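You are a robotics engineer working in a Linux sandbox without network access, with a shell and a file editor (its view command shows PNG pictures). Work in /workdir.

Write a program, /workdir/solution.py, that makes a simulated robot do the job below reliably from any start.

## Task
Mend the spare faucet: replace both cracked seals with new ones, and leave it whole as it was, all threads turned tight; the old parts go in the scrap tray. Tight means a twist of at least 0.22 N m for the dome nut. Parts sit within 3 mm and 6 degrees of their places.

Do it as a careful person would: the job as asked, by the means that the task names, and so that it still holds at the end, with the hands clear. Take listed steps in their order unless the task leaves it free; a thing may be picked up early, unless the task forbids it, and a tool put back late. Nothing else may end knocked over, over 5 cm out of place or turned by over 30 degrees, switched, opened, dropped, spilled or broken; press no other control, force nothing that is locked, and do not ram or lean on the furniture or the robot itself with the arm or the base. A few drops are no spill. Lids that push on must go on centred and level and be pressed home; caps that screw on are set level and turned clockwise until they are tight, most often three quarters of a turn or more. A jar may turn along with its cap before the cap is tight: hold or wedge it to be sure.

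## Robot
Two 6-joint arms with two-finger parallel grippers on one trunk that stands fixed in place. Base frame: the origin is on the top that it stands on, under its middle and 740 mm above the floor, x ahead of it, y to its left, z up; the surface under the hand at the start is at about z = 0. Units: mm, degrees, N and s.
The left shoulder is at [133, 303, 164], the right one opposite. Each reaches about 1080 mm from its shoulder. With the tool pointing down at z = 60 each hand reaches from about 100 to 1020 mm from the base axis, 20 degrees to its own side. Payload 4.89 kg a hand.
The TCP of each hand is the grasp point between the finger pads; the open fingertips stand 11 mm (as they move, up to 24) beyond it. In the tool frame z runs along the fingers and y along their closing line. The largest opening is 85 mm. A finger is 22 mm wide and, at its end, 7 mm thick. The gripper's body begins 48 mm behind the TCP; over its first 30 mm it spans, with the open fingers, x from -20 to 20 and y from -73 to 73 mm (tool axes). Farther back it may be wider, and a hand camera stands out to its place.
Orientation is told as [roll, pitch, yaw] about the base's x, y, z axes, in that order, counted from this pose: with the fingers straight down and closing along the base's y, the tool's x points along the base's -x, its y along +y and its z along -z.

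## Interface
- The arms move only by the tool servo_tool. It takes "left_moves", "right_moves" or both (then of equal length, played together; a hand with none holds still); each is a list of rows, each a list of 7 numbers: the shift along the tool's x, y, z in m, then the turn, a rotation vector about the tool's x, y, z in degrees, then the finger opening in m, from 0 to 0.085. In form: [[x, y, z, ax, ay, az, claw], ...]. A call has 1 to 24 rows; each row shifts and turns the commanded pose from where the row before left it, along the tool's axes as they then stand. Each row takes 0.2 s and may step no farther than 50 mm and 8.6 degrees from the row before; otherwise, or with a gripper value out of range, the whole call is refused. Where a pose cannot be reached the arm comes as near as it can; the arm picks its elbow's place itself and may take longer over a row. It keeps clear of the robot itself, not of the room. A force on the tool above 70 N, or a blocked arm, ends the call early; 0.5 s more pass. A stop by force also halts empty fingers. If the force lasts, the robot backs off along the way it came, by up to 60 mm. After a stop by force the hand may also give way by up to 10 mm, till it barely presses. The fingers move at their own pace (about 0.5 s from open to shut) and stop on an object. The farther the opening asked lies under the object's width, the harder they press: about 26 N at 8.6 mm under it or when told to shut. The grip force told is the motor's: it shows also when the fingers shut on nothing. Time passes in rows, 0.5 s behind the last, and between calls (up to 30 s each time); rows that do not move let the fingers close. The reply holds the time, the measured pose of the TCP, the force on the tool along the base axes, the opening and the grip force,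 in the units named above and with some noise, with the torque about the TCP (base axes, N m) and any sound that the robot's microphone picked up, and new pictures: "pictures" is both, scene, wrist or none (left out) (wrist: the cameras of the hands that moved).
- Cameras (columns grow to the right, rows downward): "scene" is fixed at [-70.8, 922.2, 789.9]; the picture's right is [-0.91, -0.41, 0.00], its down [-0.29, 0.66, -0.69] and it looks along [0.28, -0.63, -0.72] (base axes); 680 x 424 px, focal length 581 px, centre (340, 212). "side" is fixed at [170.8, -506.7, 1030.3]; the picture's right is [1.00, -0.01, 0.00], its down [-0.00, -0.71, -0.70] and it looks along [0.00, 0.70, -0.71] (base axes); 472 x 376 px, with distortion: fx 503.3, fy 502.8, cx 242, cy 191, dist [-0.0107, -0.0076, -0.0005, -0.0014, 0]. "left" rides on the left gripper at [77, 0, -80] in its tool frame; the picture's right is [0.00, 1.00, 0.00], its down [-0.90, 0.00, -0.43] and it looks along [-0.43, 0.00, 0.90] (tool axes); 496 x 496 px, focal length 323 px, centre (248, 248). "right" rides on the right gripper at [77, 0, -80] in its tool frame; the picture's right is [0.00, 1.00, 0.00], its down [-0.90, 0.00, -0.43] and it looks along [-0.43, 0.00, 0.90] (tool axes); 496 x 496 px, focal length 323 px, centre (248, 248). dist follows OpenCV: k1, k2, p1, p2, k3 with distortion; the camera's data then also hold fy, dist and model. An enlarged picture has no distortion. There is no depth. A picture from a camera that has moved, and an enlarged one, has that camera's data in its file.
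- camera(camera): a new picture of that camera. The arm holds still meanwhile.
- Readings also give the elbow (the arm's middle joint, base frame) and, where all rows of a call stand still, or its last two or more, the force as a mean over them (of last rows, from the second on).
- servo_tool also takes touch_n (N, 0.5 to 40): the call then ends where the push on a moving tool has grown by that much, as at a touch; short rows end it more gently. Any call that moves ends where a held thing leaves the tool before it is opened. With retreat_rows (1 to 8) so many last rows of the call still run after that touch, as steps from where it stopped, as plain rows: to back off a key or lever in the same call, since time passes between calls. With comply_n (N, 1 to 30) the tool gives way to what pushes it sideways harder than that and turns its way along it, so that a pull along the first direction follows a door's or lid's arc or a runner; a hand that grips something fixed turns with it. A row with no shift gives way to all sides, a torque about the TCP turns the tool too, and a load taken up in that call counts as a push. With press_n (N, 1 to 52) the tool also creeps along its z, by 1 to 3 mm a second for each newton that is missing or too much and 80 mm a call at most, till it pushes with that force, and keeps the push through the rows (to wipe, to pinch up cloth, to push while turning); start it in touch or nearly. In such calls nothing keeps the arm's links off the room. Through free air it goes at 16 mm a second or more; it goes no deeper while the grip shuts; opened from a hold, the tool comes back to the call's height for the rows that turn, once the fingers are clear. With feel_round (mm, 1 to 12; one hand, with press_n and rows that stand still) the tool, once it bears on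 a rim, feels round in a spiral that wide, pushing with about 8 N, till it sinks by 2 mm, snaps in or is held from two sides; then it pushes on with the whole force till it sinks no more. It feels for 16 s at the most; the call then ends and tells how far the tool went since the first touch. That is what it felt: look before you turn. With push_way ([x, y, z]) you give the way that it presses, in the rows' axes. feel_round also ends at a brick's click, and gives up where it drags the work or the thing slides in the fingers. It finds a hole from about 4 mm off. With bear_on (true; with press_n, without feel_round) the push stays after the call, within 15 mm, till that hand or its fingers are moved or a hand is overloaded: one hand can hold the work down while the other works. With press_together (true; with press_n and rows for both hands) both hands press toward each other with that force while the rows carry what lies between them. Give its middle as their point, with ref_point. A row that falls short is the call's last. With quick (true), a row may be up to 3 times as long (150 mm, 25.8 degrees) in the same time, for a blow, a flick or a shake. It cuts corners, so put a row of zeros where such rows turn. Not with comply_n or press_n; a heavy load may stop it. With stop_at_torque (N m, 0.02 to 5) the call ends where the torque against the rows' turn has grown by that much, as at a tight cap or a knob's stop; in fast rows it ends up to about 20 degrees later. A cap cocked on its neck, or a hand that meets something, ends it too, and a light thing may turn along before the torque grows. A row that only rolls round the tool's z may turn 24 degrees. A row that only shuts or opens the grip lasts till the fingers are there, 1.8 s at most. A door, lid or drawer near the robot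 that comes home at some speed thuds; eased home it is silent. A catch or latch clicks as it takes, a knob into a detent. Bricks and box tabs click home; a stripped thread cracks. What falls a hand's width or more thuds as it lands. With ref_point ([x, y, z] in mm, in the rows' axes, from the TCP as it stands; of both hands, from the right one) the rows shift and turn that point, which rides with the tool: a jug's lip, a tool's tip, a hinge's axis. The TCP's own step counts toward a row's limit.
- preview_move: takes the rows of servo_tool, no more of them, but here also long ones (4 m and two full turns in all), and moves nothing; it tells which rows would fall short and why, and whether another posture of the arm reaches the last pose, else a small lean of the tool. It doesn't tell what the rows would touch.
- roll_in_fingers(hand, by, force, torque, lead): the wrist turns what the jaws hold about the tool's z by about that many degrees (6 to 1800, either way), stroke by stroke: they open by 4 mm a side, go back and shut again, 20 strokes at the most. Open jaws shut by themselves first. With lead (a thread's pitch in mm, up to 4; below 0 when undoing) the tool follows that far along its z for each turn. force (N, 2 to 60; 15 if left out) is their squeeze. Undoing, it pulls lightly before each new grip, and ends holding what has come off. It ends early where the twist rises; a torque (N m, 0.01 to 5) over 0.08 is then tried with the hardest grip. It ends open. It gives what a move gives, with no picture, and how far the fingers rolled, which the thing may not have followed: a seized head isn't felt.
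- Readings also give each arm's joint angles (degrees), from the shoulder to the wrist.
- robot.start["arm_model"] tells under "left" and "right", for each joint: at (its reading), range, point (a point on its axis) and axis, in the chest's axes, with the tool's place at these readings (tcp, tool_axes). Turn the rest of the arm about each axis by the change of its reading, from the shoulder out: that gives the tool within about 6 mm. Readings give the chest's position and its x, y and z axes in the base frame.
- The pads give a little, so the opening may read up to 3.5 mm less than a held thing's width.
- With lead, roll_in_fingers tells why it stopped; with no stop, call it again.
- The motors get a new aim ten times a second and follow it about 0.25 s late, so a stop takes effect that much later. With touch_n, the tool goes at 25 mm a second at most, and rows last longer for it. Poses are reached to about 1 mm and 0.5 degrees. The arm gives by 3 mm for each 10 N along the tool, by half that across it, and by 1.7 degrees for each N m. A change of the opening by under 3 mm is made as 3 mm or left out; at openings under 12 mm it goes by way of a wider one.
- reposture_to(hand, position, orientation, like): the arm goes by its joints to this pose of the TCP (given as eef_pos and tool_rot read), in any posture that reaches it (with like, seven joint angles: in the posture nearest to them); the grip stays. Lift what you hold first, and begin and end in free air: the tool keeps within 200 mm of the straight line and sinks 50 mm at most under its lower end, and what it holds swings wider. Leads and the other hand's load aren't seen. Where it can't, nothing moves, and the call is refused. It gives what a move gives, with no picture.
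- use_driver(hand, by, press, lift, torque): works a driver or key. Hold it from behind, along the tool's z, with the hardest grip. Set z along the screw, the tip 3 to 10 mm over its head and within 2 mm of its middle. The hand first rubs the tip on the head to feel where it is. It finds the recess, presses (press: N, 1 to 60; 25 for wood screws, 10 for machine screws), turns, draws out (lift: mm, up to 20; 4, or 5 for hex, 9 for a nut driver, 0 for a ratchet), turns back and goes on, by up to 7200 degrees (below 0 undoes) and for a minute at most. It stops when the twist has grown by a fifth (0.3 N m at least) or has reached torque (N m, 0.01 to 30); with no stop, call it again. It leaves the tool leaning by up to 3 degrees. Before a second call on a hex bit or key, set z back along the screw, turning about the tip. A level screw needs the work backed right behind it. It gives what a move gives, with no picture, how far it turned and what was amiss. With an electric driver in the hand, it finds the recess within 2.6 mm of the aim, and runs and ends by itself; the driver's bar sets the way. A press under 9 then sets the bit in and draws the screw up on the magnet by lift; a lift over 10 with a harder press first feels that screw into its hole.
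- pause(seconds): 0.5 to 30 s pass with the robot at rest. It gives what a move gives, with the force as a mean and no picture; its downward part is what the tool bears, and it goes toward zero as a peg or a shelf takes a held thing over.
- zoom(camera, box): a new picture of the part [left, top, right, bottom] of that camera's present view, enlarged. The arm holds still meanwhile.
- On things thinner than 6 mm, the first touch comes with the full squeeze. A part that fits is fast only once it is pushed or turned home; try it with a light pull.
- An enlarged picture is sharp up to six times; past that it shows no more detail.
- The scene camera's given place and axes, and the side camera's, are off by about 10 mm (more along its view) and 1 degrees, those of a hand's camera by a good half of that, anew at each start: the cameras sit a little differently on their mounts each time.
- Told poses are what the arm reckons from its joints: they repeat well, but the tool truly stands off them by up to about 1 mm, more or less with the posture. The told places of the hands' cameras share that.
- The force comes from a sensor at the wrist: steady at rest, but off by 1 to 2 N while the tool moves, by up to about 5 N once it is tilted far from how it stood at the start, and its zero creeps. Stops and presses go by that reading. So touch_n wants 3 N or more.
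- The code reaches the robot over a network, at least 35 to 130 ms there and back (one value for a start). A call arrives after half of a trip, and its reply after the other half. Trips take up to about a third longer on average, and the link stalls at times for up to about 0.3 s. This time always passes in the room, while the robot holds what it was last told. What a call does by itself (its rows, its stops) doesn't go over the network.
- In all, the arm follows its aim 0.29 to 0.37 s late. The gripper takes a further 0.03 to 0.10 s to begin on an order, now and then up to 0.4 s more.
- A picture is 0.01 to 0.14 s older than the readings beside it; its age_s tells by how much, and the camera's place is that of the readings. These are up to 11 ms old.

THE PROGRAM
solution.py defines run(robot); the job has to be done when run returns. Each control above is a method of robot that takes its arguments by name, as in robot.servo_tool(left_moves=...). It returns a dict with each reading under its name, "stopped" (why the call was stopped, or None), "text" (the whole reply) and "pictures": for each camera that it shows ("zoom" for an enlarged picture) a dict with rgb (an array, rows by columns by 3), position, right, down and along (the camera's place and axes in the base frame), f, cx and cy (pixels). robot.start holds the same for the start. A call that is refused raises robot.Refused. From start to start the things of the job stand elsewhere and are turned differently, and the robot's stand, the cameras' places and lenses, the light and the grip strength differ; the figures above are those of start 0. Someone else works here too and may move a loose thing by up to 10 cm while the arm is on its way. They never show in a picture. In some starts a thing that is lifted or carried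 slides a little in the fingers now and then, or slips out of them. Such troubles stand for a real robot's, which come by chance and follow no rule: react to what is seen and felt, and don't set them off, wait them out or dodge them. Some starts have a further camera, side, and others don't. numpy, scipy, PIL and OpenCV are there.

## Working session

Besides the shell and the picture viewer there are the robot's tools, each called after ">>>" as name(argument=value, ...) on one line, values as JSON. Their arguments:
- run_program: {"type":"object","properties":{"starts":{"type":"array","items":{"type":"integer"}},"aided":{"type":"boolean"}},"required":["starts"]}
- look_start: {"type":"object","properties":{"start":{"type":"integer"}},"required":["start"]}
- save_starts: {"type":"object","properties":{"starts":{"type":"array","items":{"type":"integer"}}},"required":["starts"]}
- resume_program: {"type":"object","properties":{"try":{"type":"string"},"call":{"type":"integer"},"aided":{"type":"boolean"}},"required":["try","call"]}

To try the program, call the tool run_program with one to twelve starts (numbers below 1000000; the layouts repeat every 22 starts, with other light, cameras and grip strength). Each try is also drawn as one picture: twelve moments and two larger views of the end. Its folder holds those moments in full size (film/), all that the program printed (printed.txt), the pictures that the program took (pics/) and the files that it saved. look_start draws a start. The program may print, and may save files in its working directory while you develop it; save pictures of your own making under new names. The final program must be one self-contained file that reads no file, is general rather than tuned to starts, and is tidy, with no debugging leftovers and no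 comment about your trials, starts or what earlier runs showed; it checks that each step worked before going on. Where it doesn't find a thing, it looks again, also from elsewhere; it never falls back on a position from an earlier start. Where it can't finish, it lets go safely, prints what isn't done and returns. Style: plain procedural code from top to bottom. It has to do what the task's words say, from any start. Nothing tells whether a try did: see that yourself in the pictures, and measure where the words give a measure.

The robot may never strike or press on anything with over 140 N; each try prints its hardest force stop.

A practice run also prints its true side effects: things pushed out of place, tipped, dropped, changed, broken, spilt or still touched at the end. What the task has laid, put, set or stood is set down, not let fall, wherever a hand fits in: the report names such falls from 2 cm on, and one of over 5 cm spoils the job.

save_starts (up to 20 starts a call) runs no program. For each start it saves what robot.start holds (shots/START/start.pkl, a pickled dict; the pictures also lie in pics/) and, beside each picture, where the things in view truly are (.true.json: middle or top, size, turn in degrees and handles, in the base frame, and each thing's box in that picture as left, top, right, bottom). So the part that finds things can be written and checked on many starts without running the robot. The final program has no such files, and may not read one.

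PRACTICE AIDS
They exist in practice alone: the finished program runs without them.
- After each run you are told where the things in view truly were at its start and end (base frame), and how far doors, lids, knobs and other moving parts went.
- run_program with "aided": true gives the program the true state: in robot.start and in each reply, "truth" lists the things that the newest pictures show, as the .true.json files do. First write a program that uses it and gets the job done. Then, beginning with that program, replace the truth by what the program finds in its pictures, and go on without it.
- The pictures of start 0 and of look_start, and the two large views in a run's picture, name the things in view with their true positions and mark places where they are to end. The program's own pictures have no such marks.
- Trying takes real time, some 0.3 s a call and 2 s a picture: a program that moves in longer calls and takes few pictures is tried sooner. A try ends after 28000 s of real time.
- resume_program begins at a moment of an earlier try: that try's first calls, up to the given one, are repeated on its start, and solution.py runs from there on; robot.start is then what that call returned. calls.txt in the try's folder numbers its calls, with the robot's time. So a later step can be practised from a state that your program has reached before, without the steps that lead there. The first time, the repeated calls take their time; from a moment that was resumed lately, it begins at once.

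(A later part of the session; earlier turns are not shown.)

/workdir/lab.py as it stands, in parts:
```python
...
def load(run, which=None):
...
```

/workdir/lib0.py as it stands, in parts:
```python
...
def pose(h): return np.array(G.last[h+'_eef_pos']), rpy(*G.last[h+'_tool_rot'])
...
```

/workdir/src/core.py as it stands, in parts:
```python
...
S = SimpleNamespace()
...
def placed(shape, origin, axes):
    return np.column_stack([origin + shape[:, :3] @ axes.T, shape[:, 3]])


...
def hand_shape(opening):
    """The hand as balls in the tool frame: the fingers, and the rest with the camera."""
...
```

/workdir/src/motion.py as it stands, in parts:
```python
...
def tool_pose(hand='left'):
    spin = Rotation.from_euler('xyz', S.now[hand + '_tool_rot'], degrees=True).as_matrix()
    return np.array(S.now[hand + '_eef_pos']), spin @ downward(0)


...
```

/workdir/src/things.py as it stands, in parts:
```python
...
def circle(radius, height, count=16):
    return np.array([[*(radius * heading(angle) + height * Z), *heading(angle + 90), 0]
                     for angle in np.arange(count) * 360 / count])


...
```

```bash
cd /workdir; head -24 runs/067_start0/trace.txt | sed 's/, /,/g; s/ T\[[^]]*\]//; s/| head pan[^|]*//' | cut -c1-330; tail -3 runs/066_start0/trace.txt | cut -c1-150
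```

```text
1893.5 p[465.3,789.2,334.3] r[-37.8,16.4,-156.6] F[-1.4,-1.4,0.5] w52.3/0.0 q-43.7 e[0.4,0.0,-0.3]   | hardest press of base,trunk or arm so far: 204 N | stops so far: 21,the hardest at 70 N
# == once 0 1893.50
1900.0 p[446.2,631.5,297.1] r[20.0,-26.7,39.4] F[-1.1,-1.8,0.6] w52.3/0.0 q-34.2 e[0.2,-0.0,0.9]   | hardest press of base,trunk or arm so far: 204 N | stops so far: 21,the hardest at 70 N
1900.9 p[447.6,628.4,296.0] r[20.1,-26.2,38.8] F[-1.2,-1.1,0.2] w52.3/0.0 q-33.8 e[55.1,135.8,61.4]   | left hand out of reach,approached as far as the arm can: row 1 (row 1: joint 6 at its end (1 is at the shoulder); short by 5.0 mm and 6.0 degrees) | hardest press of base,trunk or arm so far: 204 N | stops so far: 21,the harde
1902.2 p[450.8,622.2,287.0] r[17.0,-18.2,39.5] F[-0.6,-0.8,0.2] w52.3/0.1 q-34.9 e[16.0,74.4,-37.6]   | left hand out of reach,approached as far as the arm can: row 3 (row 3: joint 4,6 at its end (1 is at the shoulder); short by 3.0 mm and 4.0 degrees) | hardest press of base,trunk or arm so far: 204 N | stops so far: 21,the har
1903.3 p[451.0,622.3,285.9] r[17.0,-18.3,39.5] F[-0.9,-0.9,0.7] w52.3/0.1 q-34.9 e[16.2,74.5,-38.7]   | left hand out of reach,approached as far as the arm can: row 2 (row 2: joint 4,6 at its end (1 is at the shoulder); short by 6.0 mm and 6.0 degrees) | hardest press of base,trunk or arm so far: 204 N | stops so far: 21,the har
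1904.5 p[452.0,621.7,285.9] r[16.5,-18.1,39.7] F[-0.7,-1.3,0.8] w52.3/0.1 q-35.0 e[-182.8,73.9,-38.7]   | left hand out of reach,approached as far as the arm can: row 2 (row 2: joint 4,6 at its end (1 is at the shoulder); short by 28.0 mm and 6.0 degrees | hardest press of base,trunk or arm so far: 204 N | stops so far: 21,the h
1905.6 p[453.8,622.3,284.9] r[16.5,-18.1,39.7] F[-1.1,-1.4,0.5] w52.3/0.1 q-35.0 e[-81.0,-98.7,-39.7]   | left hand out of reach,approached as far as the arm can: row 2 (row 2: joint 4,6 at its end (1 is at the shoulder); short by 22.0 mm and 6.0 degrees | hardest press of base,trunk or arm so far: 204 N | stops so far: 21,the h
1906.7 p[453.4,623.5,284.0] r[16.4,-18.2,39.7] F[-0.9,-1.8,0.5] w52.3/0.0 q-35.1 e[118.6,-97.5,-40.6]   | left hand out of reach,approached as far as the arm can: row 2 (row 2: joint 4,6 at its end (1 is at the shoulder); short by 23.0 mm and 7.0 degrees | hardest press of base,trunk or arm so far: 204 N | stops so far: 21,the h
1907.8 p[450.4,622.9,283.1] r[16.6,-17.7,40.1] F[-0.8,-1.7,0.6] w52.3/0.1 q-35.2 e[215.6,75.1,-41.5]   | left hand out of reach,approached as far as the arm can: row 2 (row 2: joint 4,6 at its end (1 is at the shoulder); short by 28.0 mm and 6.0 degrees | hardest press of base,trunk or arm so far: 204 N | stops so far: 21,the ha
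1909.0 p[449.3,619.9,280.6] r[16.1,-17.6,39.8] F[-0.2,-1.7,0.8] w52.3/0.0 q-35.3 e[114.5,245.3,-44.0]   | left hand out of reach,approached as far as the arm can: row 2 (row 2: joint 4,6 at its end (1 is at the shoulder); short by 26.0 mm and 5.0 degrees | hardest press of base,trunk or arm so far: 204 N | stops so far: 21,the h
1910.1 p[450.1,618.1,279.5] r[15.6,-17.4,39.9] F[-0.5,-1.3,0.8] w52.3/0.1 q-35.3 e[-84.7,243.5,-45.1]   | left hand out of reach,approached as far as the arm can: row 2 (row 2: joint 4,6 at its end (1 is at the shoulder); short by 27.0 mm and 5.0 degrees | hardest press of base,trunk or arm so far: 204 N | stops so far: 21,the h
1911.2 p[448.4,619.5,278.6] r[15.7,-16.9,39.9] F[-0.5,-1.8,0.6] w52.3/0.0 q-35.5 e[163.6,-55.3,-46.0]   | left hand out of reach,approached as far as the arm can: row 2 (row 2: joint 4,6 at its end (1 is at the shoulder); short by 26.0 mm and 7.0 degrees | hardest press of base,trunk or arm so far: 204 N | stops so far: 21,the h
1912.4 p[447.5,619.1,277.6] r[15.7,-16.9,40.4] F[-0.7,-1.6,0.1] w52.3/0.0 q-35.5 e[162.7,44.3,-47.0]   | left hand out of reach,approached as far as the arm can: row 2 (row 2: joint 4,6 at its end (1 is at the shoulder); short by 19.0 mm and 6.0 degrees | hardest press of base,trunk or arm so far: 204 N | stops so far: 21,the ha
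1913.5 p[449.6,616.9,276.5] r[15.2,-16.8,40.0] F[-1.1,-1.4,0.1] w52.3/0.1 q-35.4 e[-55.2,242.1,-48.1]   | left hand out of reach,approached as far as the arm can: row 2 (row 2: joint 4,6 at its end (1 is at the shoulder); short by 24.0 mm and 5.0 degrees | hardest press of base,trunk or arm so far: 204 N | stops so far: 21,the h
1914.7 p[450.3,614.9,274.5] r[15.2,-16.8,40.0] F[-0.7,-1.3,0.3] w52.3/0.2 q-35.1 e[-54.5,240.1,-50.1]   | left hand out of reach,approached as far as the arm can: row 2 (row 2: joint 4,6 at its end (1 is at the shoulder); short by 32.0 mm and 6.0 degrees | hardest press of base,trunk or arm so far: 204 N | stops so far: 21,the h
1915.8 p[449.1,609.9,273.1] r[14.7,-16.7,40.2] F[-0.6,-1.0,0.2] w52.3/0.1 q-34.9 e[144.3,285.1,-51.5]   | left hand out of reach,approached as far as the arm can: row 2 (row 2: joint 4,6 at its end (1 is at the shoulder); short by 25.0 mm and 4.0 degrees | hardest press of base,trunk or arm so far: 204 N | stops so far: 21,the h
1917.0 p[458.1,589.1,270.7] r[12.6,-16.6,40.3] F[-0.7,-1.3,0.7] w52.3/0.1 q-32.7 e[183.3,564.3,-53.9]   | left hand out of reach,approached as far as the arm can: row 2 (row 2: joint 4 at its end (1 is at the shoulder); short by 12.0 mm and 1.0 degrees) | hardest press of base,trunk or arm so far: 204 N | stops so far: 21,the ha
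1918.1 p[456.9,577.7,269.1] r[12.2,-16.0,38.9] F[-0.6,-1.3,0.4] w52.3/0.1 q-31.8 e[321.8,357.7,-55.5]   | left hand out of reach,approached as far as the arm can: row 2 (row 2: joint 4 at its end (1 is at the shoulder); short by 23.0 mm and 3.0 degrees) | hardest press of base,trunk or arm so far: 204 N | stops so far: 21,the ha
1919.2 p[454.7,580.2,267.9] r[12.2,-16.0,38.9] F[-0.2,-1.2,0.3] w52.3/0.1 q-32.3 e[169.9,-94.6,-56.7]   | left hand out of reach,approached as far as the arm can: row 2 (row 2: joint 4,6 at its end (1 is at the shoulder); short by 29.0 mm and 6.0 degrees | hardest press of base,trunk or arm so far: 204 N | stops so far: 21,the h
1920.4 p[451.9,581.4,266.7] r[11.8,-15.3,39.0] F[-0.7,-1.2,0.7] w52.3/0.0 q-33.0 e[167.1,6.6,-57.9]   | left hand out of reach,approached as far as the arm can: row 2 (row 2: joint 4,6 at its end (1 is at the shoulder); short by 19.0 mm and 5.0 degrees | hardest press of base,trunk or arm so far: 204 N | stops so far: 21,the har
1921.6 p[452.7,579.3,265.8] r[11.8,-15.3,39.0] F[-0.8,-0.8,0.4] w52.3/0.0 q-32.7 e[-52.1,204.5,-58.8]   | left hand out of reach,approached as far as the arm can: row 2 (row 2: joint 4,6 at its end (1 is at the shoulder); short by 28.0 mm and 6.0 degrees | hardest press of base,trunk or arm so far: 204 N | stops so far: 21,the h
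1922.7 p[453.6,577.3,264.4] r[11.3,-15.2,39.1] F[-0.4,-1.4,0.3] w52.3/0.1 q-32.6 e[-51.2,202.5,-60.2]   | left hand out of reach,approached as far as the arm can: row 2 (row 2: joint 4,6 at its end (1 is at the shoulder); short by 28.0 mm and 6.0 degrees | hardest press of base,trunk or arm so far: 204 N | stops so far: 21,the h
1923.9 p[452.6,574.7,263.5] r[11.3,-15.2,39.1] F[-0.5,-1.0,0.5] w52.3/0.1 q-32.3 e[147.8,249.9,-61.1]   | left hand out of reach,approached as far as the arm can: row 2 (row 2: joint 4,6 at its end (1 is at the shoulder); short by 23.0 mm and 4.0 degrees | hardest press of base,trunk or arm so far: 204 N | stops so far: 21,the h
# TROUBLE the nut does not stay upright [368.8, 590.9, 63.8]
1941.5 p[350.5, 624.0, 96.2] r[0.0, -50.0, -60.0] F[1.5, -0.3, -1.0] T[-0.13, 0.08, -0.12] w52.8/0.1 q-80.4 e[0.2, -0.4, 0.9]   | hardest press of bas
1943.0 p[350.2, 624.2, 229.7] r[-0.1, -49.8, -60.0] F[1.2, -0.7, -0.5] T[-0.04, 0.11, -0.09] w52.8/0.0 q-80.3 e[-0.1, -0.2, -0.3]   | hardest press of
```

View /workdir/runs/067_start0/film.png

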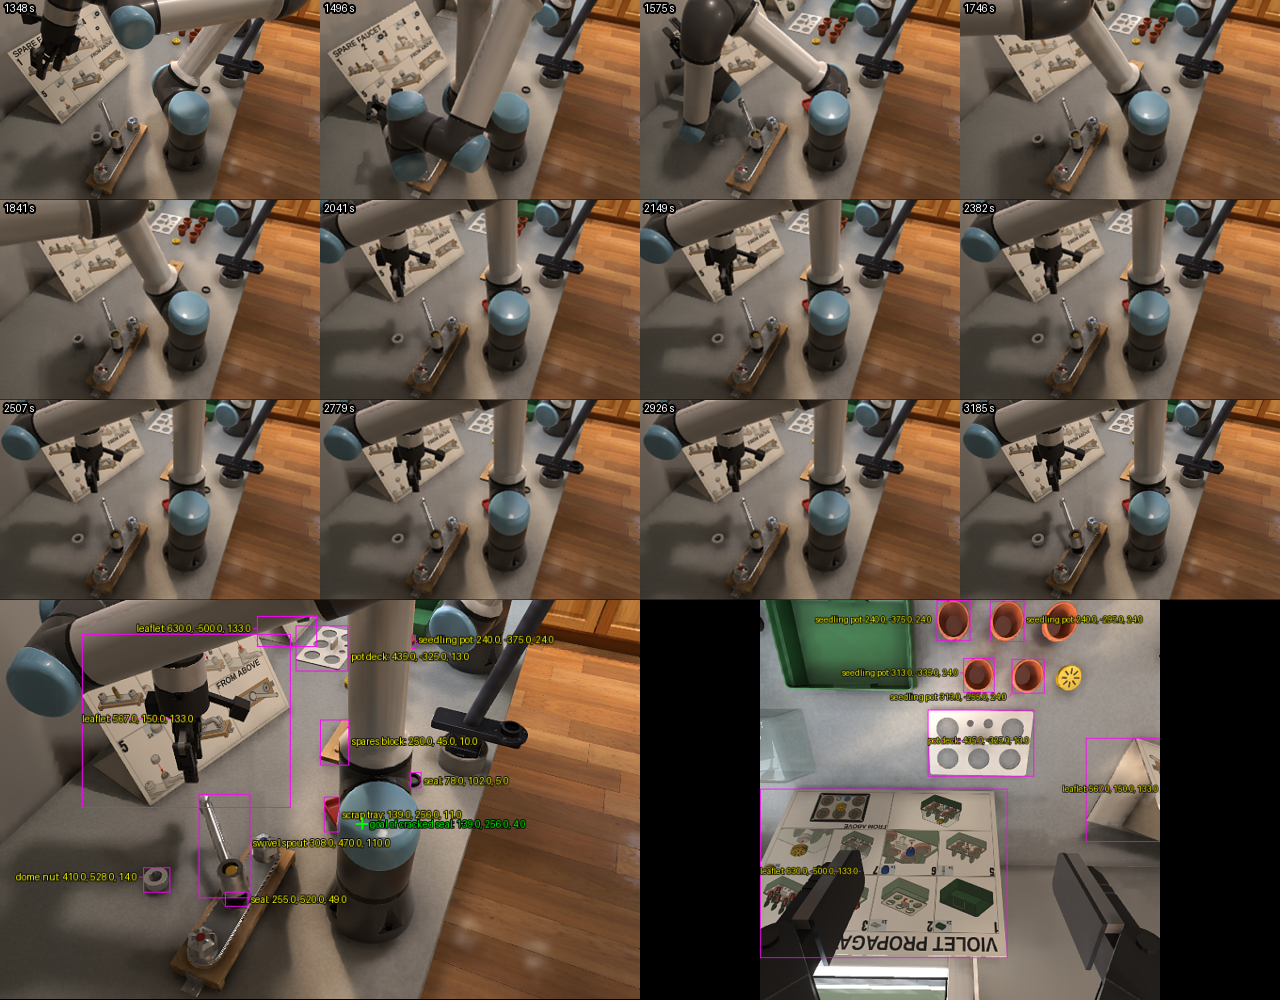

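```bash
cd /workdir; cat > t11.py <<'EOF'
import json, cv2, numpy as np, sys
ims=[]
for s in sys.argv[2:]:
    cam=sys.argv[1]
    c=json.load(open(f'shots/{s}/pics/000_{cam}.json')); im=cv2.imread(f'shots/{s}/pics/000_{cam}.png')
    A=np.column_stack([c['right'],c['down'],c['along']]); P=np.array(c['position'])
    def pr(p):
        l=(np.array(p,float)-P)@A
        return None if l[2]<30 else (int(c['cx']+c['f']*l[0]/l[2]),int(c['cy']+c['f']*l[1]/l[2]))
    def ln(a,b,col):
        pts=[pr(p) for p in np.linspace(a,b,40)]
        for p in pts:
            if p and max(map(abs,p))<3000: cv2.circle(im,p,1,col,-1)
    ln([738,-300,0],[738,1300,0],(0,255,0))
    for y,col in ((900,(255,0,0)),(1000,(0,255,255)),(1100,(0,0,255))): ln([-45,y,0],[738,y,0],col)
    cv2.putText(im,s,(5,30),0,1,(255,255,255),2)
    ims.append(cv2.resize(im,(300,300) if cam=='left' else (375,234),interpolation=cv2.INTER_AREA))
n=5 if cam=='left' else 4
ims+=[ims[0]*0]*(-len(ims)%n)
cv2.imwrite('o.png',np.vstack([np.hstack(ims[i:i+n]) for i in range(0,len(ims),n)]))
EOF
cat shots/3/pics/000_left.json | head -c 400; python3 t11.py scene 0 1 2 3 4 5 6 7 8 9 10 11 12 13 14 15 16 17 18 19 20 21 22 23
```

```text
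{"position": [336.5, 458.5, 419.0], "right": [-0.0004, 1.0, 0.0014], "down": [0.9008, -0.0003, 0.4343], "along": [0.4343, 0.0014, -0.9008], "f": 322.8, "cx": 248.0, "cy": 248.0, "age_s": 0.039}
```

View /workdir/o.png

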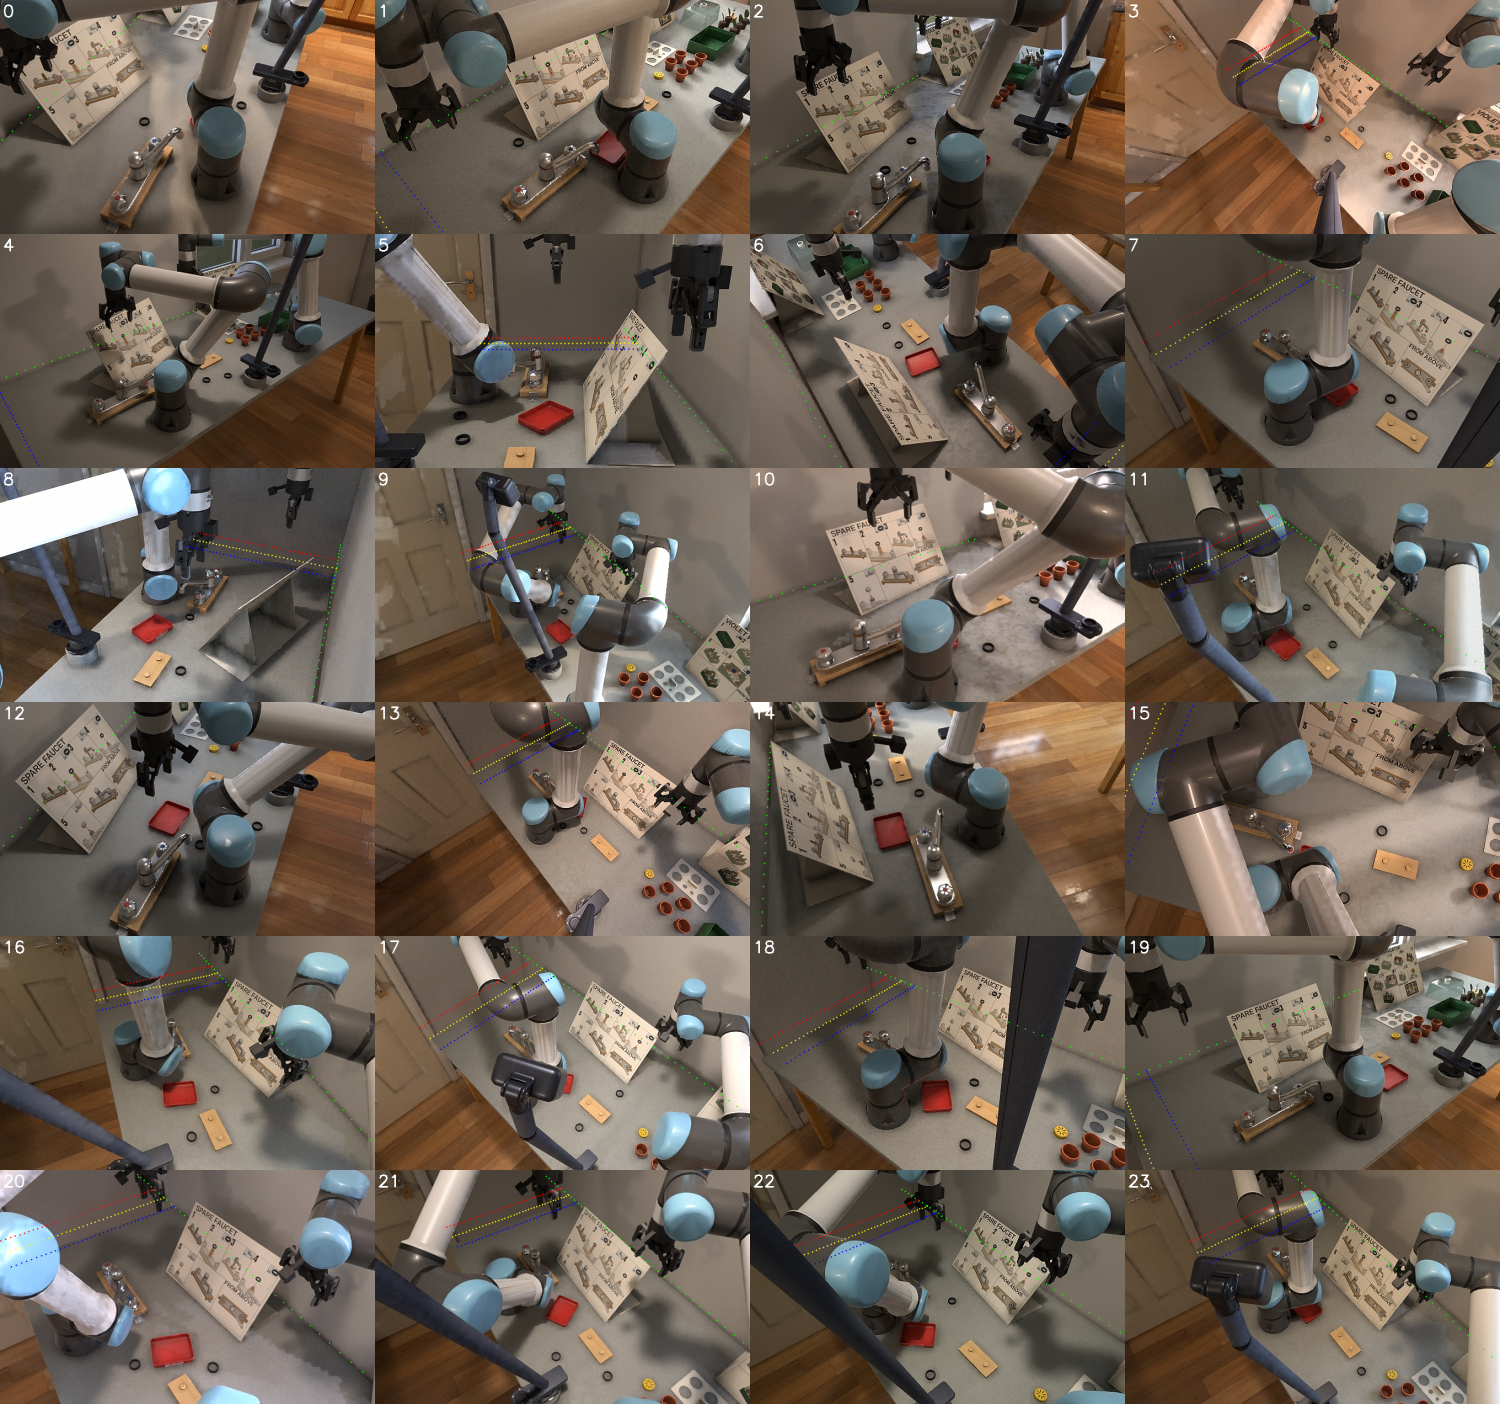

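```bash
cd /workdir; cat > t11.py <<'EOF'
import json, cv2, numpy as np, sys
ims=[]
for s in sys.argv[2:]:
    cam=sys.argv[1]
    c=json.load(open(f'shots/{s}/pics/000_{cam}.json')); im=cv2.imread(f'shots/{s}/pics/000_{cam}.png'); im=np.clip(im*1.8,0,255).astype(np.uint8)
    A=np.column_stack([c['right'],c['down'],c['along']]); P=np.array(c['position'])
    def pr(p):
        l=(np.array(p,float)-P)@A
        return None if l[2]<30 else (int(c['cx']+c['f']*l[0]/l[2]),int(c['cy']+c['f']*l[1]/l[2]))
    def ln(a,b,col):
        for p in [pr(p) for p in np.linspace(a,b,25)]:
            if p and max(map(abs,p))<3000: cv2.circle(im,p,1,col,-1)
    for y,col in ((900,(255,0,0)),(1000,(0,255,255)),(1100,(0,0,255)),(1200,(0,255,0))): ln([745,y,0],[745,y,500],col); ln([745,y,-740],[-500,y,-740],col)
    cv2.putText(im,s,(5,30),0,1,(255,255,255),2)
    ims.append(cv2.resize(im,(680,424)))
cv2.imwrite('o.png',np.vstack([np.hstack(ims[i:i+2]) for i in range(0,len(ims),2)]))
EOF
python3 t11.py scene 5 7 16 18
```

```text
(no output)
```

View /workdir/o.png

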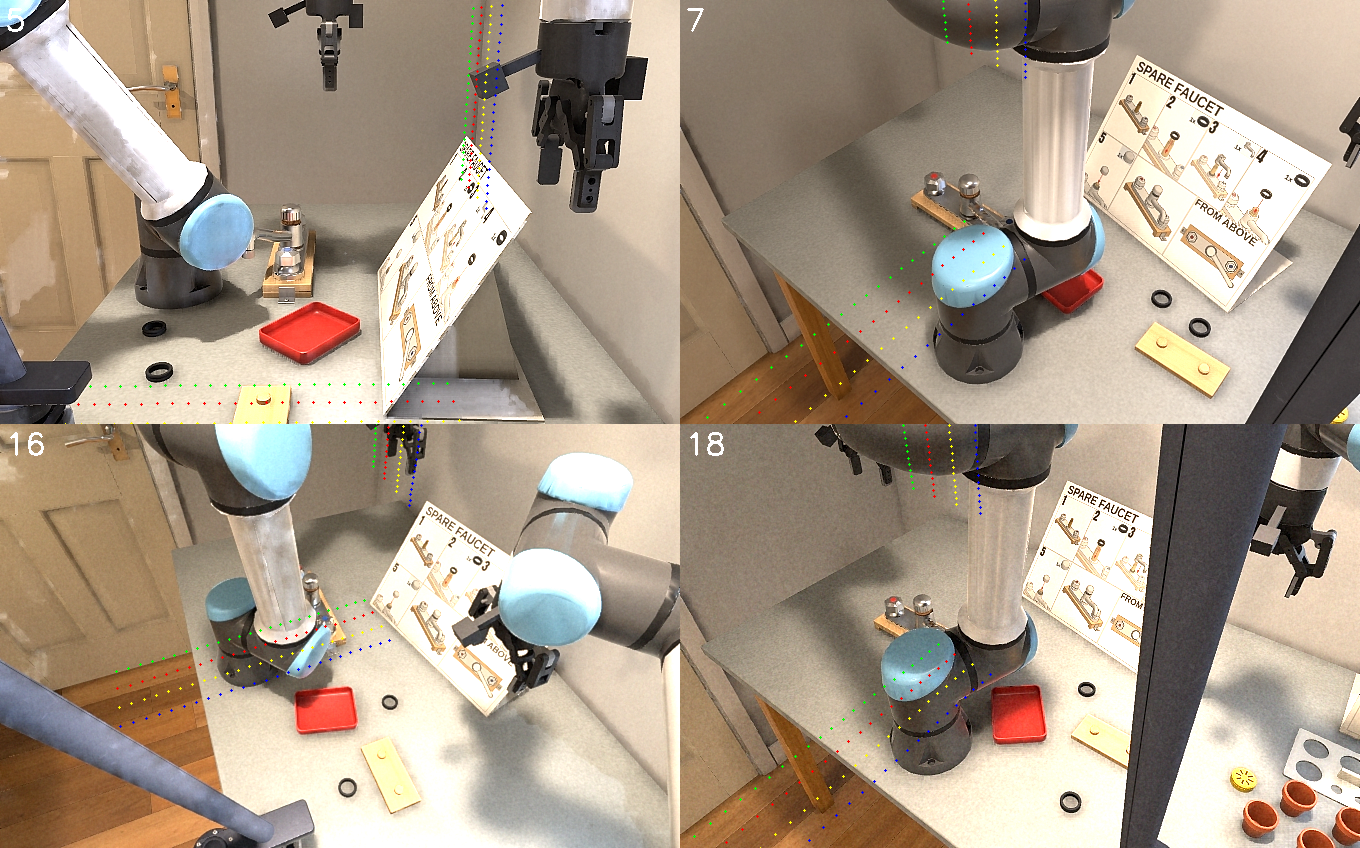

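```bash
cd /workdir; cat > t11.py <<'EOF'
from lab import *
ims=[]
for s,hand in (('5','right'),('14','left'),('12','left')):
    st=pickle.load(open(f'shots/{s}/start.pkl','rb')); S.now=st; pose=tool_pose(hand)
    c=st['pictures']['scene']; k=3; im=cv2.resize(np.clip(c['rgb'][...,::-1]*2.2,0,255).astype(np.uint8),None,fx=k,fy=k,interpolation=cv2.INTER_CUBIC)
    A=np.column_stack([c['right'],c['down'],c['along']]); P=np.array(c['position'])
    for b in np.vstack([placed(x,*pose) for x in hand_shape(85)]):
        l=(b[:3]-P)@A; cv2.circle(im,(int(k*(c['cx']+c['f']*l[0]/l[2])),int(k*(c['cy']+c['f']*l[1]/l[2]))),int(k*b[3]*c['f']/l[2]),(0,255,0),1)
    l=(pose[0]-80*pose[1][:,2]-P)@A; p=k*(c['cx']+c['f']*l[0]/l[2]+1j*(c['cy']+c['f']*l[1]/l[2]))
    big=cv2.copyMakeBorder(im,400,400,400,400,0); ims.append(cv2.resize(big[int(p.imag)+60:int(p.imag)+740,int(p.real)+60:int(p.real)+740],(500,500),interpolation=cv2.INTER_AREA))
cv2.imwrite('o.png',np.hstack(ims))
EOF
python3 t11.py
```

```text
(no output)
```

View /workdir/o.png

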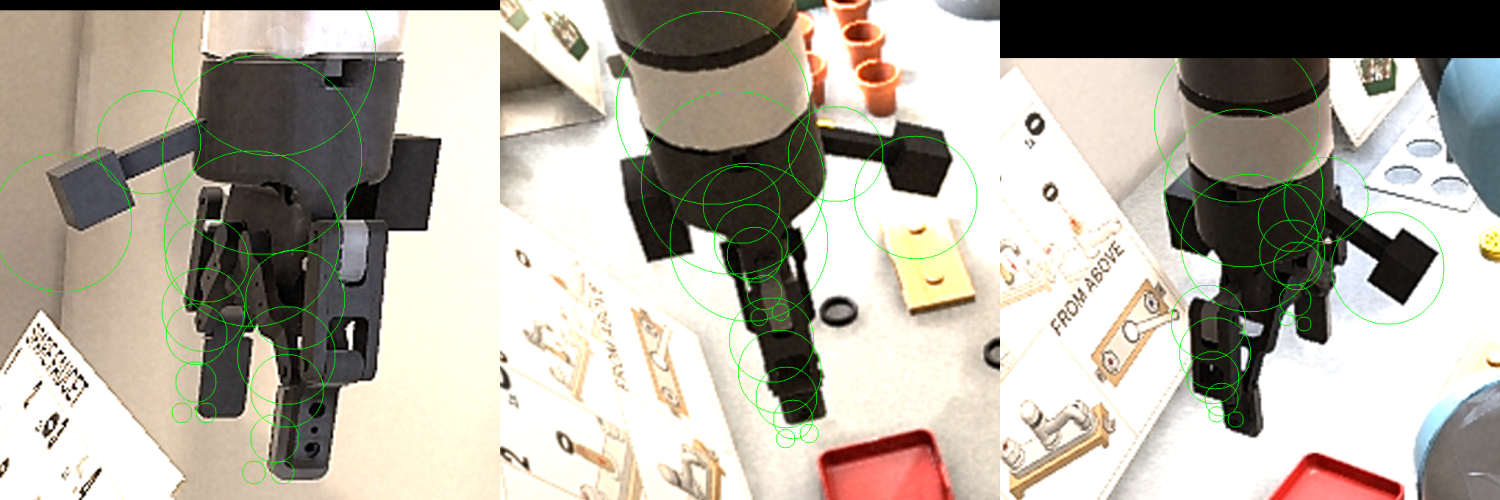

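```bash
cd /workdir && ls && wc -l src/*.py && cat build.sh bexp.sh
```

```text
bexp.sh
build.sh
e1.py
ed.py
exp.py
lab.py
last.sh
lg.sh
lib0.py
map.py
mont.py
o.png
off.py
old
old2
pics
runs
shots
solution.py
src
start0
t1.py
t10.py
t11.py
t2.py
t3.py
t4.py
t5.py
t6.py
t7.py
t8.py
t9.py
t_kin.py
t_or.py
tl.sh
tr.py
trace.txt
vis.py
  212 src/core.py
   33 src/dev.py
   22 src/exp0.py
   14 src/exp1.py
  200 src/motion.py
  363 src/sight.py
  796 src/task.py
  105 src/things.py
 1745 total
cat src/core.py src/things.py src/motion.py src/sight.py src/dev.py src/task.py > solution.py
cat src/core.py src/things.py src/motion.py src/sight.py src/dev.py src/task.py src/exp0.py src/exp1.py > solution.py
```

```bash
cd /workdir && cat src/core.py src/things.py
```

```text
"""Replace both seals of the spare faucet with the left arm. Lengths in mm, angles in degrees."""
from collections import defaultdict
from contextlib import suppress
from itertools import product
from types import SimpleNamespace

import cv2
import numpy as np
from scipy.ndimage import gaussian_filter, map_coordinates, maximum_filter
from scipy.optimize import least_squares, minimize
from scipy.spatial.distance import cdist
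from scipy.spatial.transform import Rotation

X, Y, Z = np.eye(3)

# The arm: link lengths, sideways offset of the wrist, and the hand camera in the tool frame.
UPPER_ARM, FOREARM, WRIST_LINK, WRIST_OFFSET, TOOL_LENGTH = 425.0, 393.0, 100.0, 134.0, 242.0
JOINT_LOW = np.array([-165, -88, 8, -60, 15, -168])
JOINT_HIGH = np.array([165, 105, 157.3, 265, 165, 168])
CAMERA_PLACE, CAMERA_LEAN = np.array([77.0, 0.0, -80.0]), 25.5

MARGIN, SAFE_SWING = 8.0, 22.0

# Where the camera is pointed to see the table in the left arm's reach, and that table in cells.
SWEEP = ((260, 650), (260, 550), (480, 350), (480, 350), (280, 300), (250, 0), (100, 220))
TABLE_CELLS = np.array(list(product(range(0, 800, 5), range(-200, 1050, 5), [0])), float)
BLUE, RED, YELLOW = np.array([[-1.0, 0.0, 1.0], [1.0, -1.0, 0.0], [0.0, 1.0, -1.0]])

# The faucet, in heights above the table. The spout's frame is at the foot of its hub, x along the tube.
CAP_REACH, CAP_HEIGHT, CAP_RADIUS = 100.0, 76.7, 6.5
LOWER_SEAT, HUB_FOOT, UPPER_SEAT, NUT_FOOT, STUD_TOP = 44.0, 50.0, 92.0, 102.0, 115.5
RING_RADIUS, RING_BORE, RING_HEIGHT = 18.0, 13.5, 10.0
NUT_RADIUS, NUT_BORE, NUT_WALL, NUT_HEIGHT, THREAD_PITCH = 20.0, 10.0, 16.0, 27.0, 1.5
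HUB_RADIUS, HUB_NECK, HUB_BORE, HUB_HEIGHT, TUBE_RADIUS = 23.0, 19.5, 13.0, 43.0, 10.0
TUBE = np.array([[15, 0, 19.5], [40, 0, 27], [62, 0, 34.5], [130, 0, 65], [143, 0, 64], [151, 0, 58], [153, 0, 46],
                 [153, 0, 32]])
TUBE_GRIP, TUBE_MIDDLE = np.array([50.0, 0.0, 32.0]), np.array([117.0, 0.0, 61.5])
TUBE_SLOPE, SPOUT_SAG = 24.0, 2.0
TRAY_HALF, TRAY_FLOOR, TRAY_RIM = np.array([62.0, 47.0]), 4.0, 22.0
LEAFLET = np.array([[-210, -96, 5], [210, -96, 5], [210, 48, 267], [-210, 48, 267]])
TIGHTEN_TO = 0.3

S = SimpleNamespace()


class Trouble(Exception):
    """A step went wrong."""


# ---------------------------------------------------------------- geometry

def turn(axis, angle):
    return Rotation.from_rotvec(np.asarray(axis, float) * angle, degrees=True).as_matrix()


def heading(angle):
    return np.array([np.cos(np.radians(angle)), np.sin(np.radians(angle)), 0.0])


def bearing(vector):
    return np.degrees(np.arctan2(vector[1], vector[0]))


def wrap(angle):
    return (angle + 180) % 360 - 180


def at_height(point, z):
    return np.array([point[0], point[1], z], float)


def flat_distance(a, b):
    return np.hypot(a[0] - b[0], a[1] - b[1])


def downward(yaw, lean=0.0):
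    """Tool axes, fingers down. A lean turns about the closing line and takes the wrist toward yaw."""
    return turn(Z, yaw) @ turn(Y, lean) @ np.diag([-1.0, 1.0, -1.0])


def fingertip(opening):
    """How far the fingertips stand beyond the TCP."""
    return np.interp(opening, [20, 36, 46, 60, 85], [23.3, 22.3, 21.0, 18.2, 10.0])


def swung(pose, centre, angle, rise=0.0):
    """The pose turned about the upright line through centre."""
    spin = turn(Z, angle)
    return centre + spin @ (pose[0] - centre) + rise * Z, spin @ pose[1]


def within(frame, pose):
    """A pose that is given in a frame, in the base frame."""
    return frame[0] + frame[1] @ pose[0], frame[1] @ pose[1]


def inverse(frame):
    return -frame[1].T @ frame[0], frame[1].T


def shifted(pose, shift):
    return pose[0] + shift, pose[1]


def drawn_back(pose, distance):
    return shifted(pose, -distance * pose[1][:, 2])


def line(start, end, step=35.0, twist=8.0):
    """Poses along the straight way from start to end, one for each row."""
    spin = Rotation.from_matrix(start[1].T @ end[1]).as_rotvec(degrees=True)
    count = int(max(1, np.ceil(np.linalg.norm(end[0] - start[0]) / step), np.ceil(np.linalg.norm(spin) / twist)))
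    return [(start[0] + (end[0] - start[0]) * k / count, start[1] @ turn(spin, k / count))
            for k in range(1, count + 1)]


def balls(start, end, radius, spacing=None):
    """A rod as a row of balls (x, y, z, radius)."""
    count = int(np.linalg.norm(np.subtract(end, start)) / (spacing or radius)) + 2
    return np.column_stack([np.linspace(start, end, count), np.full(count, float(radius))])


def placed(shape, origin, axes):
    return np.column_stack([origin + shape[:, :3] @ axes.T, shape[:, 3]])


def gap(these, those):
    return (cdist(these[:, :3], those[:, :3]) - these[:, 3:] - those[:, 3]).min()


# ---------------------------------------------------------------- model of the left arm

def arm_points(joints):
    """The arm's sideways axis, its elbow, two wrist points and the tool's pose at these joint angles."""
    ahead, side = heading(-joints[0]), heading(-joints[0] - 90)
    upper, fore, link = np.radians([joints[1], joints[1] + joints[2], joints[1] + joints[2] - joints[3] + 90])
    elbow = S.shoulder + UPPER_ARM * (np.sin(upper) * ahead + np.cos(upper) * Z)
    first = elbow + FOREARM * (np.sin(fore) * ahead + np.cos(fore) * Z)
    axis = np.sin(link) * ahead + np.cos(link) * Z
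    wrist = first + WRIST_OFFSET * side + WRIST_LINK * axis
    along = turn(axis, joints[4] - 90) @ np.cross(axis, side)
    across = turn(along, -joints[5]) @ -axis
    axes = np.column_stack([across, np.cross(along, across), along])
    return side, elbow, first, wrist, (wrist + TOOL_LENGTH * along, axes)


def joints_for(pose):
    """Joint angles for a tool pose with the elbow up, or None where it is out of reach."""
    along = pose[1][:, 2]
    wrist = pose[0] - TOOL_LENGTH * along - S.shoulder
    radius = np.hypot(wrist[0], wrist[1])
    if radius < WRIST_OFFSET + 25:
        return None
    swing = bearing(wrist) + np.degrees(np.arcsin(WRIST_OFFSET / radius))
    ahead, side = heading(swing), heading(swing - 90)
    axis = np.cross(side, along)
    axis /= np.linalg.norm(axis)
    first = wrist - WRIST_LINK * axis
    out, up = first @ ahead, first[2]
    cosine = (out ** 2 + up ** 2 - UPPER_ARM ** 2 - FOREARM ** 2) / (2 * UPPER_ARM * FOREARM)
    if abs(cosine) > 1:
        return None
    bend = np.arccos(cosine)
    upper = np.arctan2(out, up) - np.arctan2(FOREARM * np.sin(bend), UPPER_ARM + FOREARM * cosine)
    link = np.arctan2(axis @ ahead, axis[2])
    across = pose[1][:, 0]
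    roll = np.arctan2(np.cross(axis, across) @ along, -axis @ across)
    joints = np.degrees([-np.radians(swing), upper, bend, upper + bend - link + np.pi / 2,
                         np.arccos(along @ side), roll])
    return joints if np.all(joints > JOINT_LOW) and np.all(joints < JOINT_HIGH) else None


def hand_shape(opening):
    """The hand as balls in the tool frame: the fingers, and the rest with the camera."""
    half, tip = opening / 2, fingertip(opening)
    finger = [(-6, half + 4, tip - 5, 5), (6, half + 4, tip - 5, 5), (0, half + 6, tip - 20, 10),
              (0, half + 12, tip - 42, 15)]
    knuckle = [(0, half / 2 + 28, -45, 20), (0, half / 2 + 30, -68, 20)]
    body = [(0, 0, -85, 38), (0, 0, -120, 42), (0, 0, -160, 42), (82, 0, -92, 30), (48, 0, -125, 22)]
    mirror = np.array([1, -1, 1, 1])
    return np.vstack([finger, finger * mirror]), np.vstack([knuckle, knuckle * mirror, body])


def arm_shape(joints):
    """The arm as balls: its column, shoulder and upper arm, which the hand can meet; and all that moves."""
    side, elbow, first, wrist, tool = arm_points(joints)
    second = first + WRIST_OFFSET * side
    upper = balls(S.shoulder + 138 * side, elbow + 138 * side, 56, 45)
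    near = np.vstack([balls(at_height(S.shoulder, 20), S.shoulder + 10 * Z, 66),
                      balls(S.shoulder + 60 * side, S.shoulder + 160 * side, 64, 35), upper])
    return near, np.vstack([balls(S.shoulder + 95 * side, S.shoulder + 138 * side, 82), upper,
                            balls(elbow, first, 48, 50), balls(first - 20 * side, second, 50),
                            balls(second - 0.25 * (wrist - second), wrist, 52),
                            balls(wrist - 20 * tool[1][:, 2], wrist + 50 * tool[1][:, 2], 50)])


def clearance(pose, opening, ignore=(), load=None):
    """Least distance of the arm from the room and from itself. Hand and load may come close to what is ignored."""
    joints = joints_for(pose)
    if joints is None:
        return -100.0
    near, arm = arm_shape(joints)
    fingers, body = (placed(shape, *pose) for shape in hand_shape(opening))
    hand = np.vstack([fingers, body] + ([] if load is None else [placed(load, *pose)]))
    return min([gap(hand, near) - 24, (body[:, 2] - body[:, 3]).min(), (arm[:, 2] - arm[:, 3]).min()]
               + [gap(arm if name in ignore else np.vstack([arm, hand]), shape) for name, shape in S.room.items()])


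def arm_room(pose):
    """Least distance of the arm, without the hand, from the room at this pose."""
    joints = joints_for(pose)
    return np.inf if joints is None else gap(arm_shape(joints)[1], np.vstack(list(S.room.values())))


# ---------------------------------------------------------------- models of the things

def wire(corners, spacing, radius=0.0):
    """An outline along the corners: rows of point, direction, and the offset of a rod's flank."""
    rows = []
    for a, b in zip(np.array(corners, float), np.array(corners[1:], float)):
        count = max(1, round(np.linalg.norm(b - a) / spacing))
        rows += [[*(a + (b - a) * (k + 0.5) / count), *(b - a) / np.linalg.norm(b - a), flank]
                 for k in range(count) for flank in {radius, -radius}]
    return np.array(rows)


def circle(radius, height, count=16):
    return np.array([[*(radius * heading(angle) + height * Z), *heading(angle + 90), 0]
                     for angle in np.arange(count) * 360 / count])


def turned(outline, axes, shift=(0, 0, 0)):
    return np.column_stack([outline[:, :3] @ axes.T + shift, outline[:, 3:6] @ axes.T, outline[:, 6]])


def rods(corners, radius):
    return np.vstack([balls(a, b, radius) for a, b in zip(corners, corners[1:])])


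def way_to_lie(outline, score, dip=0.0, height=0.0, onto=0, tilts=(0, 0)):
    """The outline and the least score of its fit; the dip of the thing's x axis and the height of its origin; and
    for a fallen thing the roll to bring it to, with the tilts of the hand that takes it up and sets it down."""
    return SimpleNamespace(outline=np.vstack(outline), score=score, dip=dip, height=height, onto=onto, tilts=tilts)


def kinds_of_things():
    """Each kind's shape, how it is searched for and gripped, and how it lies when rolled about its x axis."""
    rims = [circle(radius, height) for radius in (RING_RADIUS, RING_BORE) for height in (1, RING_HEIGHT)]
    seal = SimpleNamespace(shape=np.array([[0, 0, 5, RING_RADIUS]]), step=4,
                           widths=(10, 39), opening=48, squeeze=22.5, grip=5 * Z, slope=0, flips=(90, -90),
                           lies={0: way_to_lie(rims, 0.35), 90: way_to_lie(rims, 0.4, 0, RING_RADIUS, 0, (30, -30))})
    dome = [[NUT_RADIUS * np.cos(a), 0, NUT_WALL + (NUT_HEIGHT - NUT_WALL) * np.sin(a)] for a in np.linspace(0, np.pi, 7)]
    knurl = [wire(NUT_RADIUS * heading(angle) + np.outer([2, NUT_WALL - 2], Z), 4) for angle in range(45, 136, 15)]
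    flank = [circle(NUT_RADIUS, 0)[1:8], circle(NUT_RADIUS, NUT_WALL)[2:7], wire([0 * Z, NUT_WALL * Z], 5, NUT_RADIUS),
             wire(dome, 8), *knurl]
    nut = SimpleNamespace(shape=np.array([[0, 0, 12, NUT_RADIUS + 3]]), step=4,
                          widths=(37, 43), opening=56, squeeze=25, grip=9 * Z, slope=0, flips=(90, -90),
                          lies={0: way_to_lie([circle(NUT_RADIUS, NUT_WALL, 24)], 0.27),
                                90: way_to_lie(flank, 0.34, 0, NUT_RADIUS, 0, (33, -33)),
                                180: way_to_lie([circle(NUT_RADIUS, 0, 24), circle(NUT_BORE, 0)], 0.42, 0, NUT_HEIGHT, 90, (50, -39))})
    tube, neck = wire(TUBE[1:5], 14, TUBE_RADIUS), circle(HUB_NECK, HUB_HEIGHT)
    flank = [tube, neck, circle(HUB_RADIUS, 0), wire([8 * Z, HUB_HEIGHT * Z], 7, HUB_NECK + 1),
             wire(TUBE[-3:], 6, TUBE_RADIUS + 1), turned(circle(TUBE_RADIUS + 1, 0, 10), np.eye(3), TUBE[-1])]
    spout = SimpleNamespace(shape=np.vstack([balls(18 * Z, 24 * Z, HUB_RADIUS + 3), rods(TUBE, TUBE_RADIUS + 1)]),
                            step=6,
                            widths=(17, 25), opening=42, squeeze=0, grip=TUBE_GRIP, slope=TUBE_SLOPE, flips=(0, 180),
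                            lies={0: way_to_lie([tube, neck, circle(HUB_BORE, HUB_HEIGHT)], 0.4, 13, 5.2),
                                  94: way_to_lie(flank, 0.29, 2.8, HUB_RADIUS, 0, (32, -50)),
                                  -94: way_to_lie(flank, 0.29, 2.8, HUB_RADIUS, 0, (32, -50))})
    x, y = TRAY_HALF
    sides = [[[12 - x, s * y, TRAY_RIM], [x - 12, s * y, TRAY_RIM]] for s in (-1, 1)]
    ends = [[[s * x, 12 - y, TRAY_RIM], [s * x, y - 12, TRAY_RIM]] for s in (-1, 1)]
    tray = SimpleNamespace(shape=rods([[x, y, 14], [x, -y, 14], [-x, -y, 14], [-x, y, 14], [x, y, 14]], 8),
                           step=8, lies={0: way_to_lie([wire(side, 12) for side in sides + ends], 0.4)})
    return {'new seal': seal, 'old seal': seal, 'nut': nut, 'spout': spout, 'tray': tray}


KINDS = kinds_of_things()


def lying(name, spot=0 * Z, yaw=0, roll=0):
    """The frame of a thing that lies on the table."""
    lie = KINDS[name].lies[roll]
    return at_height(spot, lie.height), turn(Z, yaw) @ turn(Y, lie.dip) @ turn(X, roll)


def note_loose(name, spot, yaw, roll=0):
    """Remember where a thing lies on the table. Seals are too low to be in the way."""
    S.places[name].append(spot)
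    if 'seal' not in name:
        S.room[name] = placed(KINDS[name].shape, *lying(name, spot, yaw, roll))


def spout_on_post(height=HUB_FOOT, dip=0.0):
    """The frame of the spout with its hub this high on the post, sagging about the hub's middle."""
    axes = turn(Z, S.spout_yaw) @ turn(Y, dip)
    return at_height(S.post, height) + (Z - axes[:, 2]) * HUB_HEIGHT / 2, axes


def note_spout(yaw, height=HUB_FOOT):
    """Remember that the spout is on the post, at this yaw."""
    S.spout_yaw = yaw
    S.room['spout'] = placed(rods(TUBE, TUBE_RADIUS + 1.5), *spout_on_post(height))


def note_faucet(post, along):
    side = np.cross(Z, along)
    board = [balls(post + s * side - 145 * along + 10 * Z, post + s * side + 145 * along + 10 * Z, 16)
             for s in (-32, 0, 32)]
    handles = [balls(post + s * along + 35 * Z, post + s * along + 55 * Z, 27) for s in (-CAP_REACH, CAP_REACH)]
    S.room['faucet'] = np.vstack(board + handles)
    S.room['post'] = balls(post + 30 * Z, post + 108 * Z, 22, 12)


def note_mast():
    S.room['mast'] = np.vstack([balls([0, 0, 20], [0, 0, 50], 50), balls([-90, 0, 75], [60, 0, 75], 32),
                                balls([-10, 0, 80], [-110, 20, 850], 32), [[-90, 20, 850, 75]]])
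```

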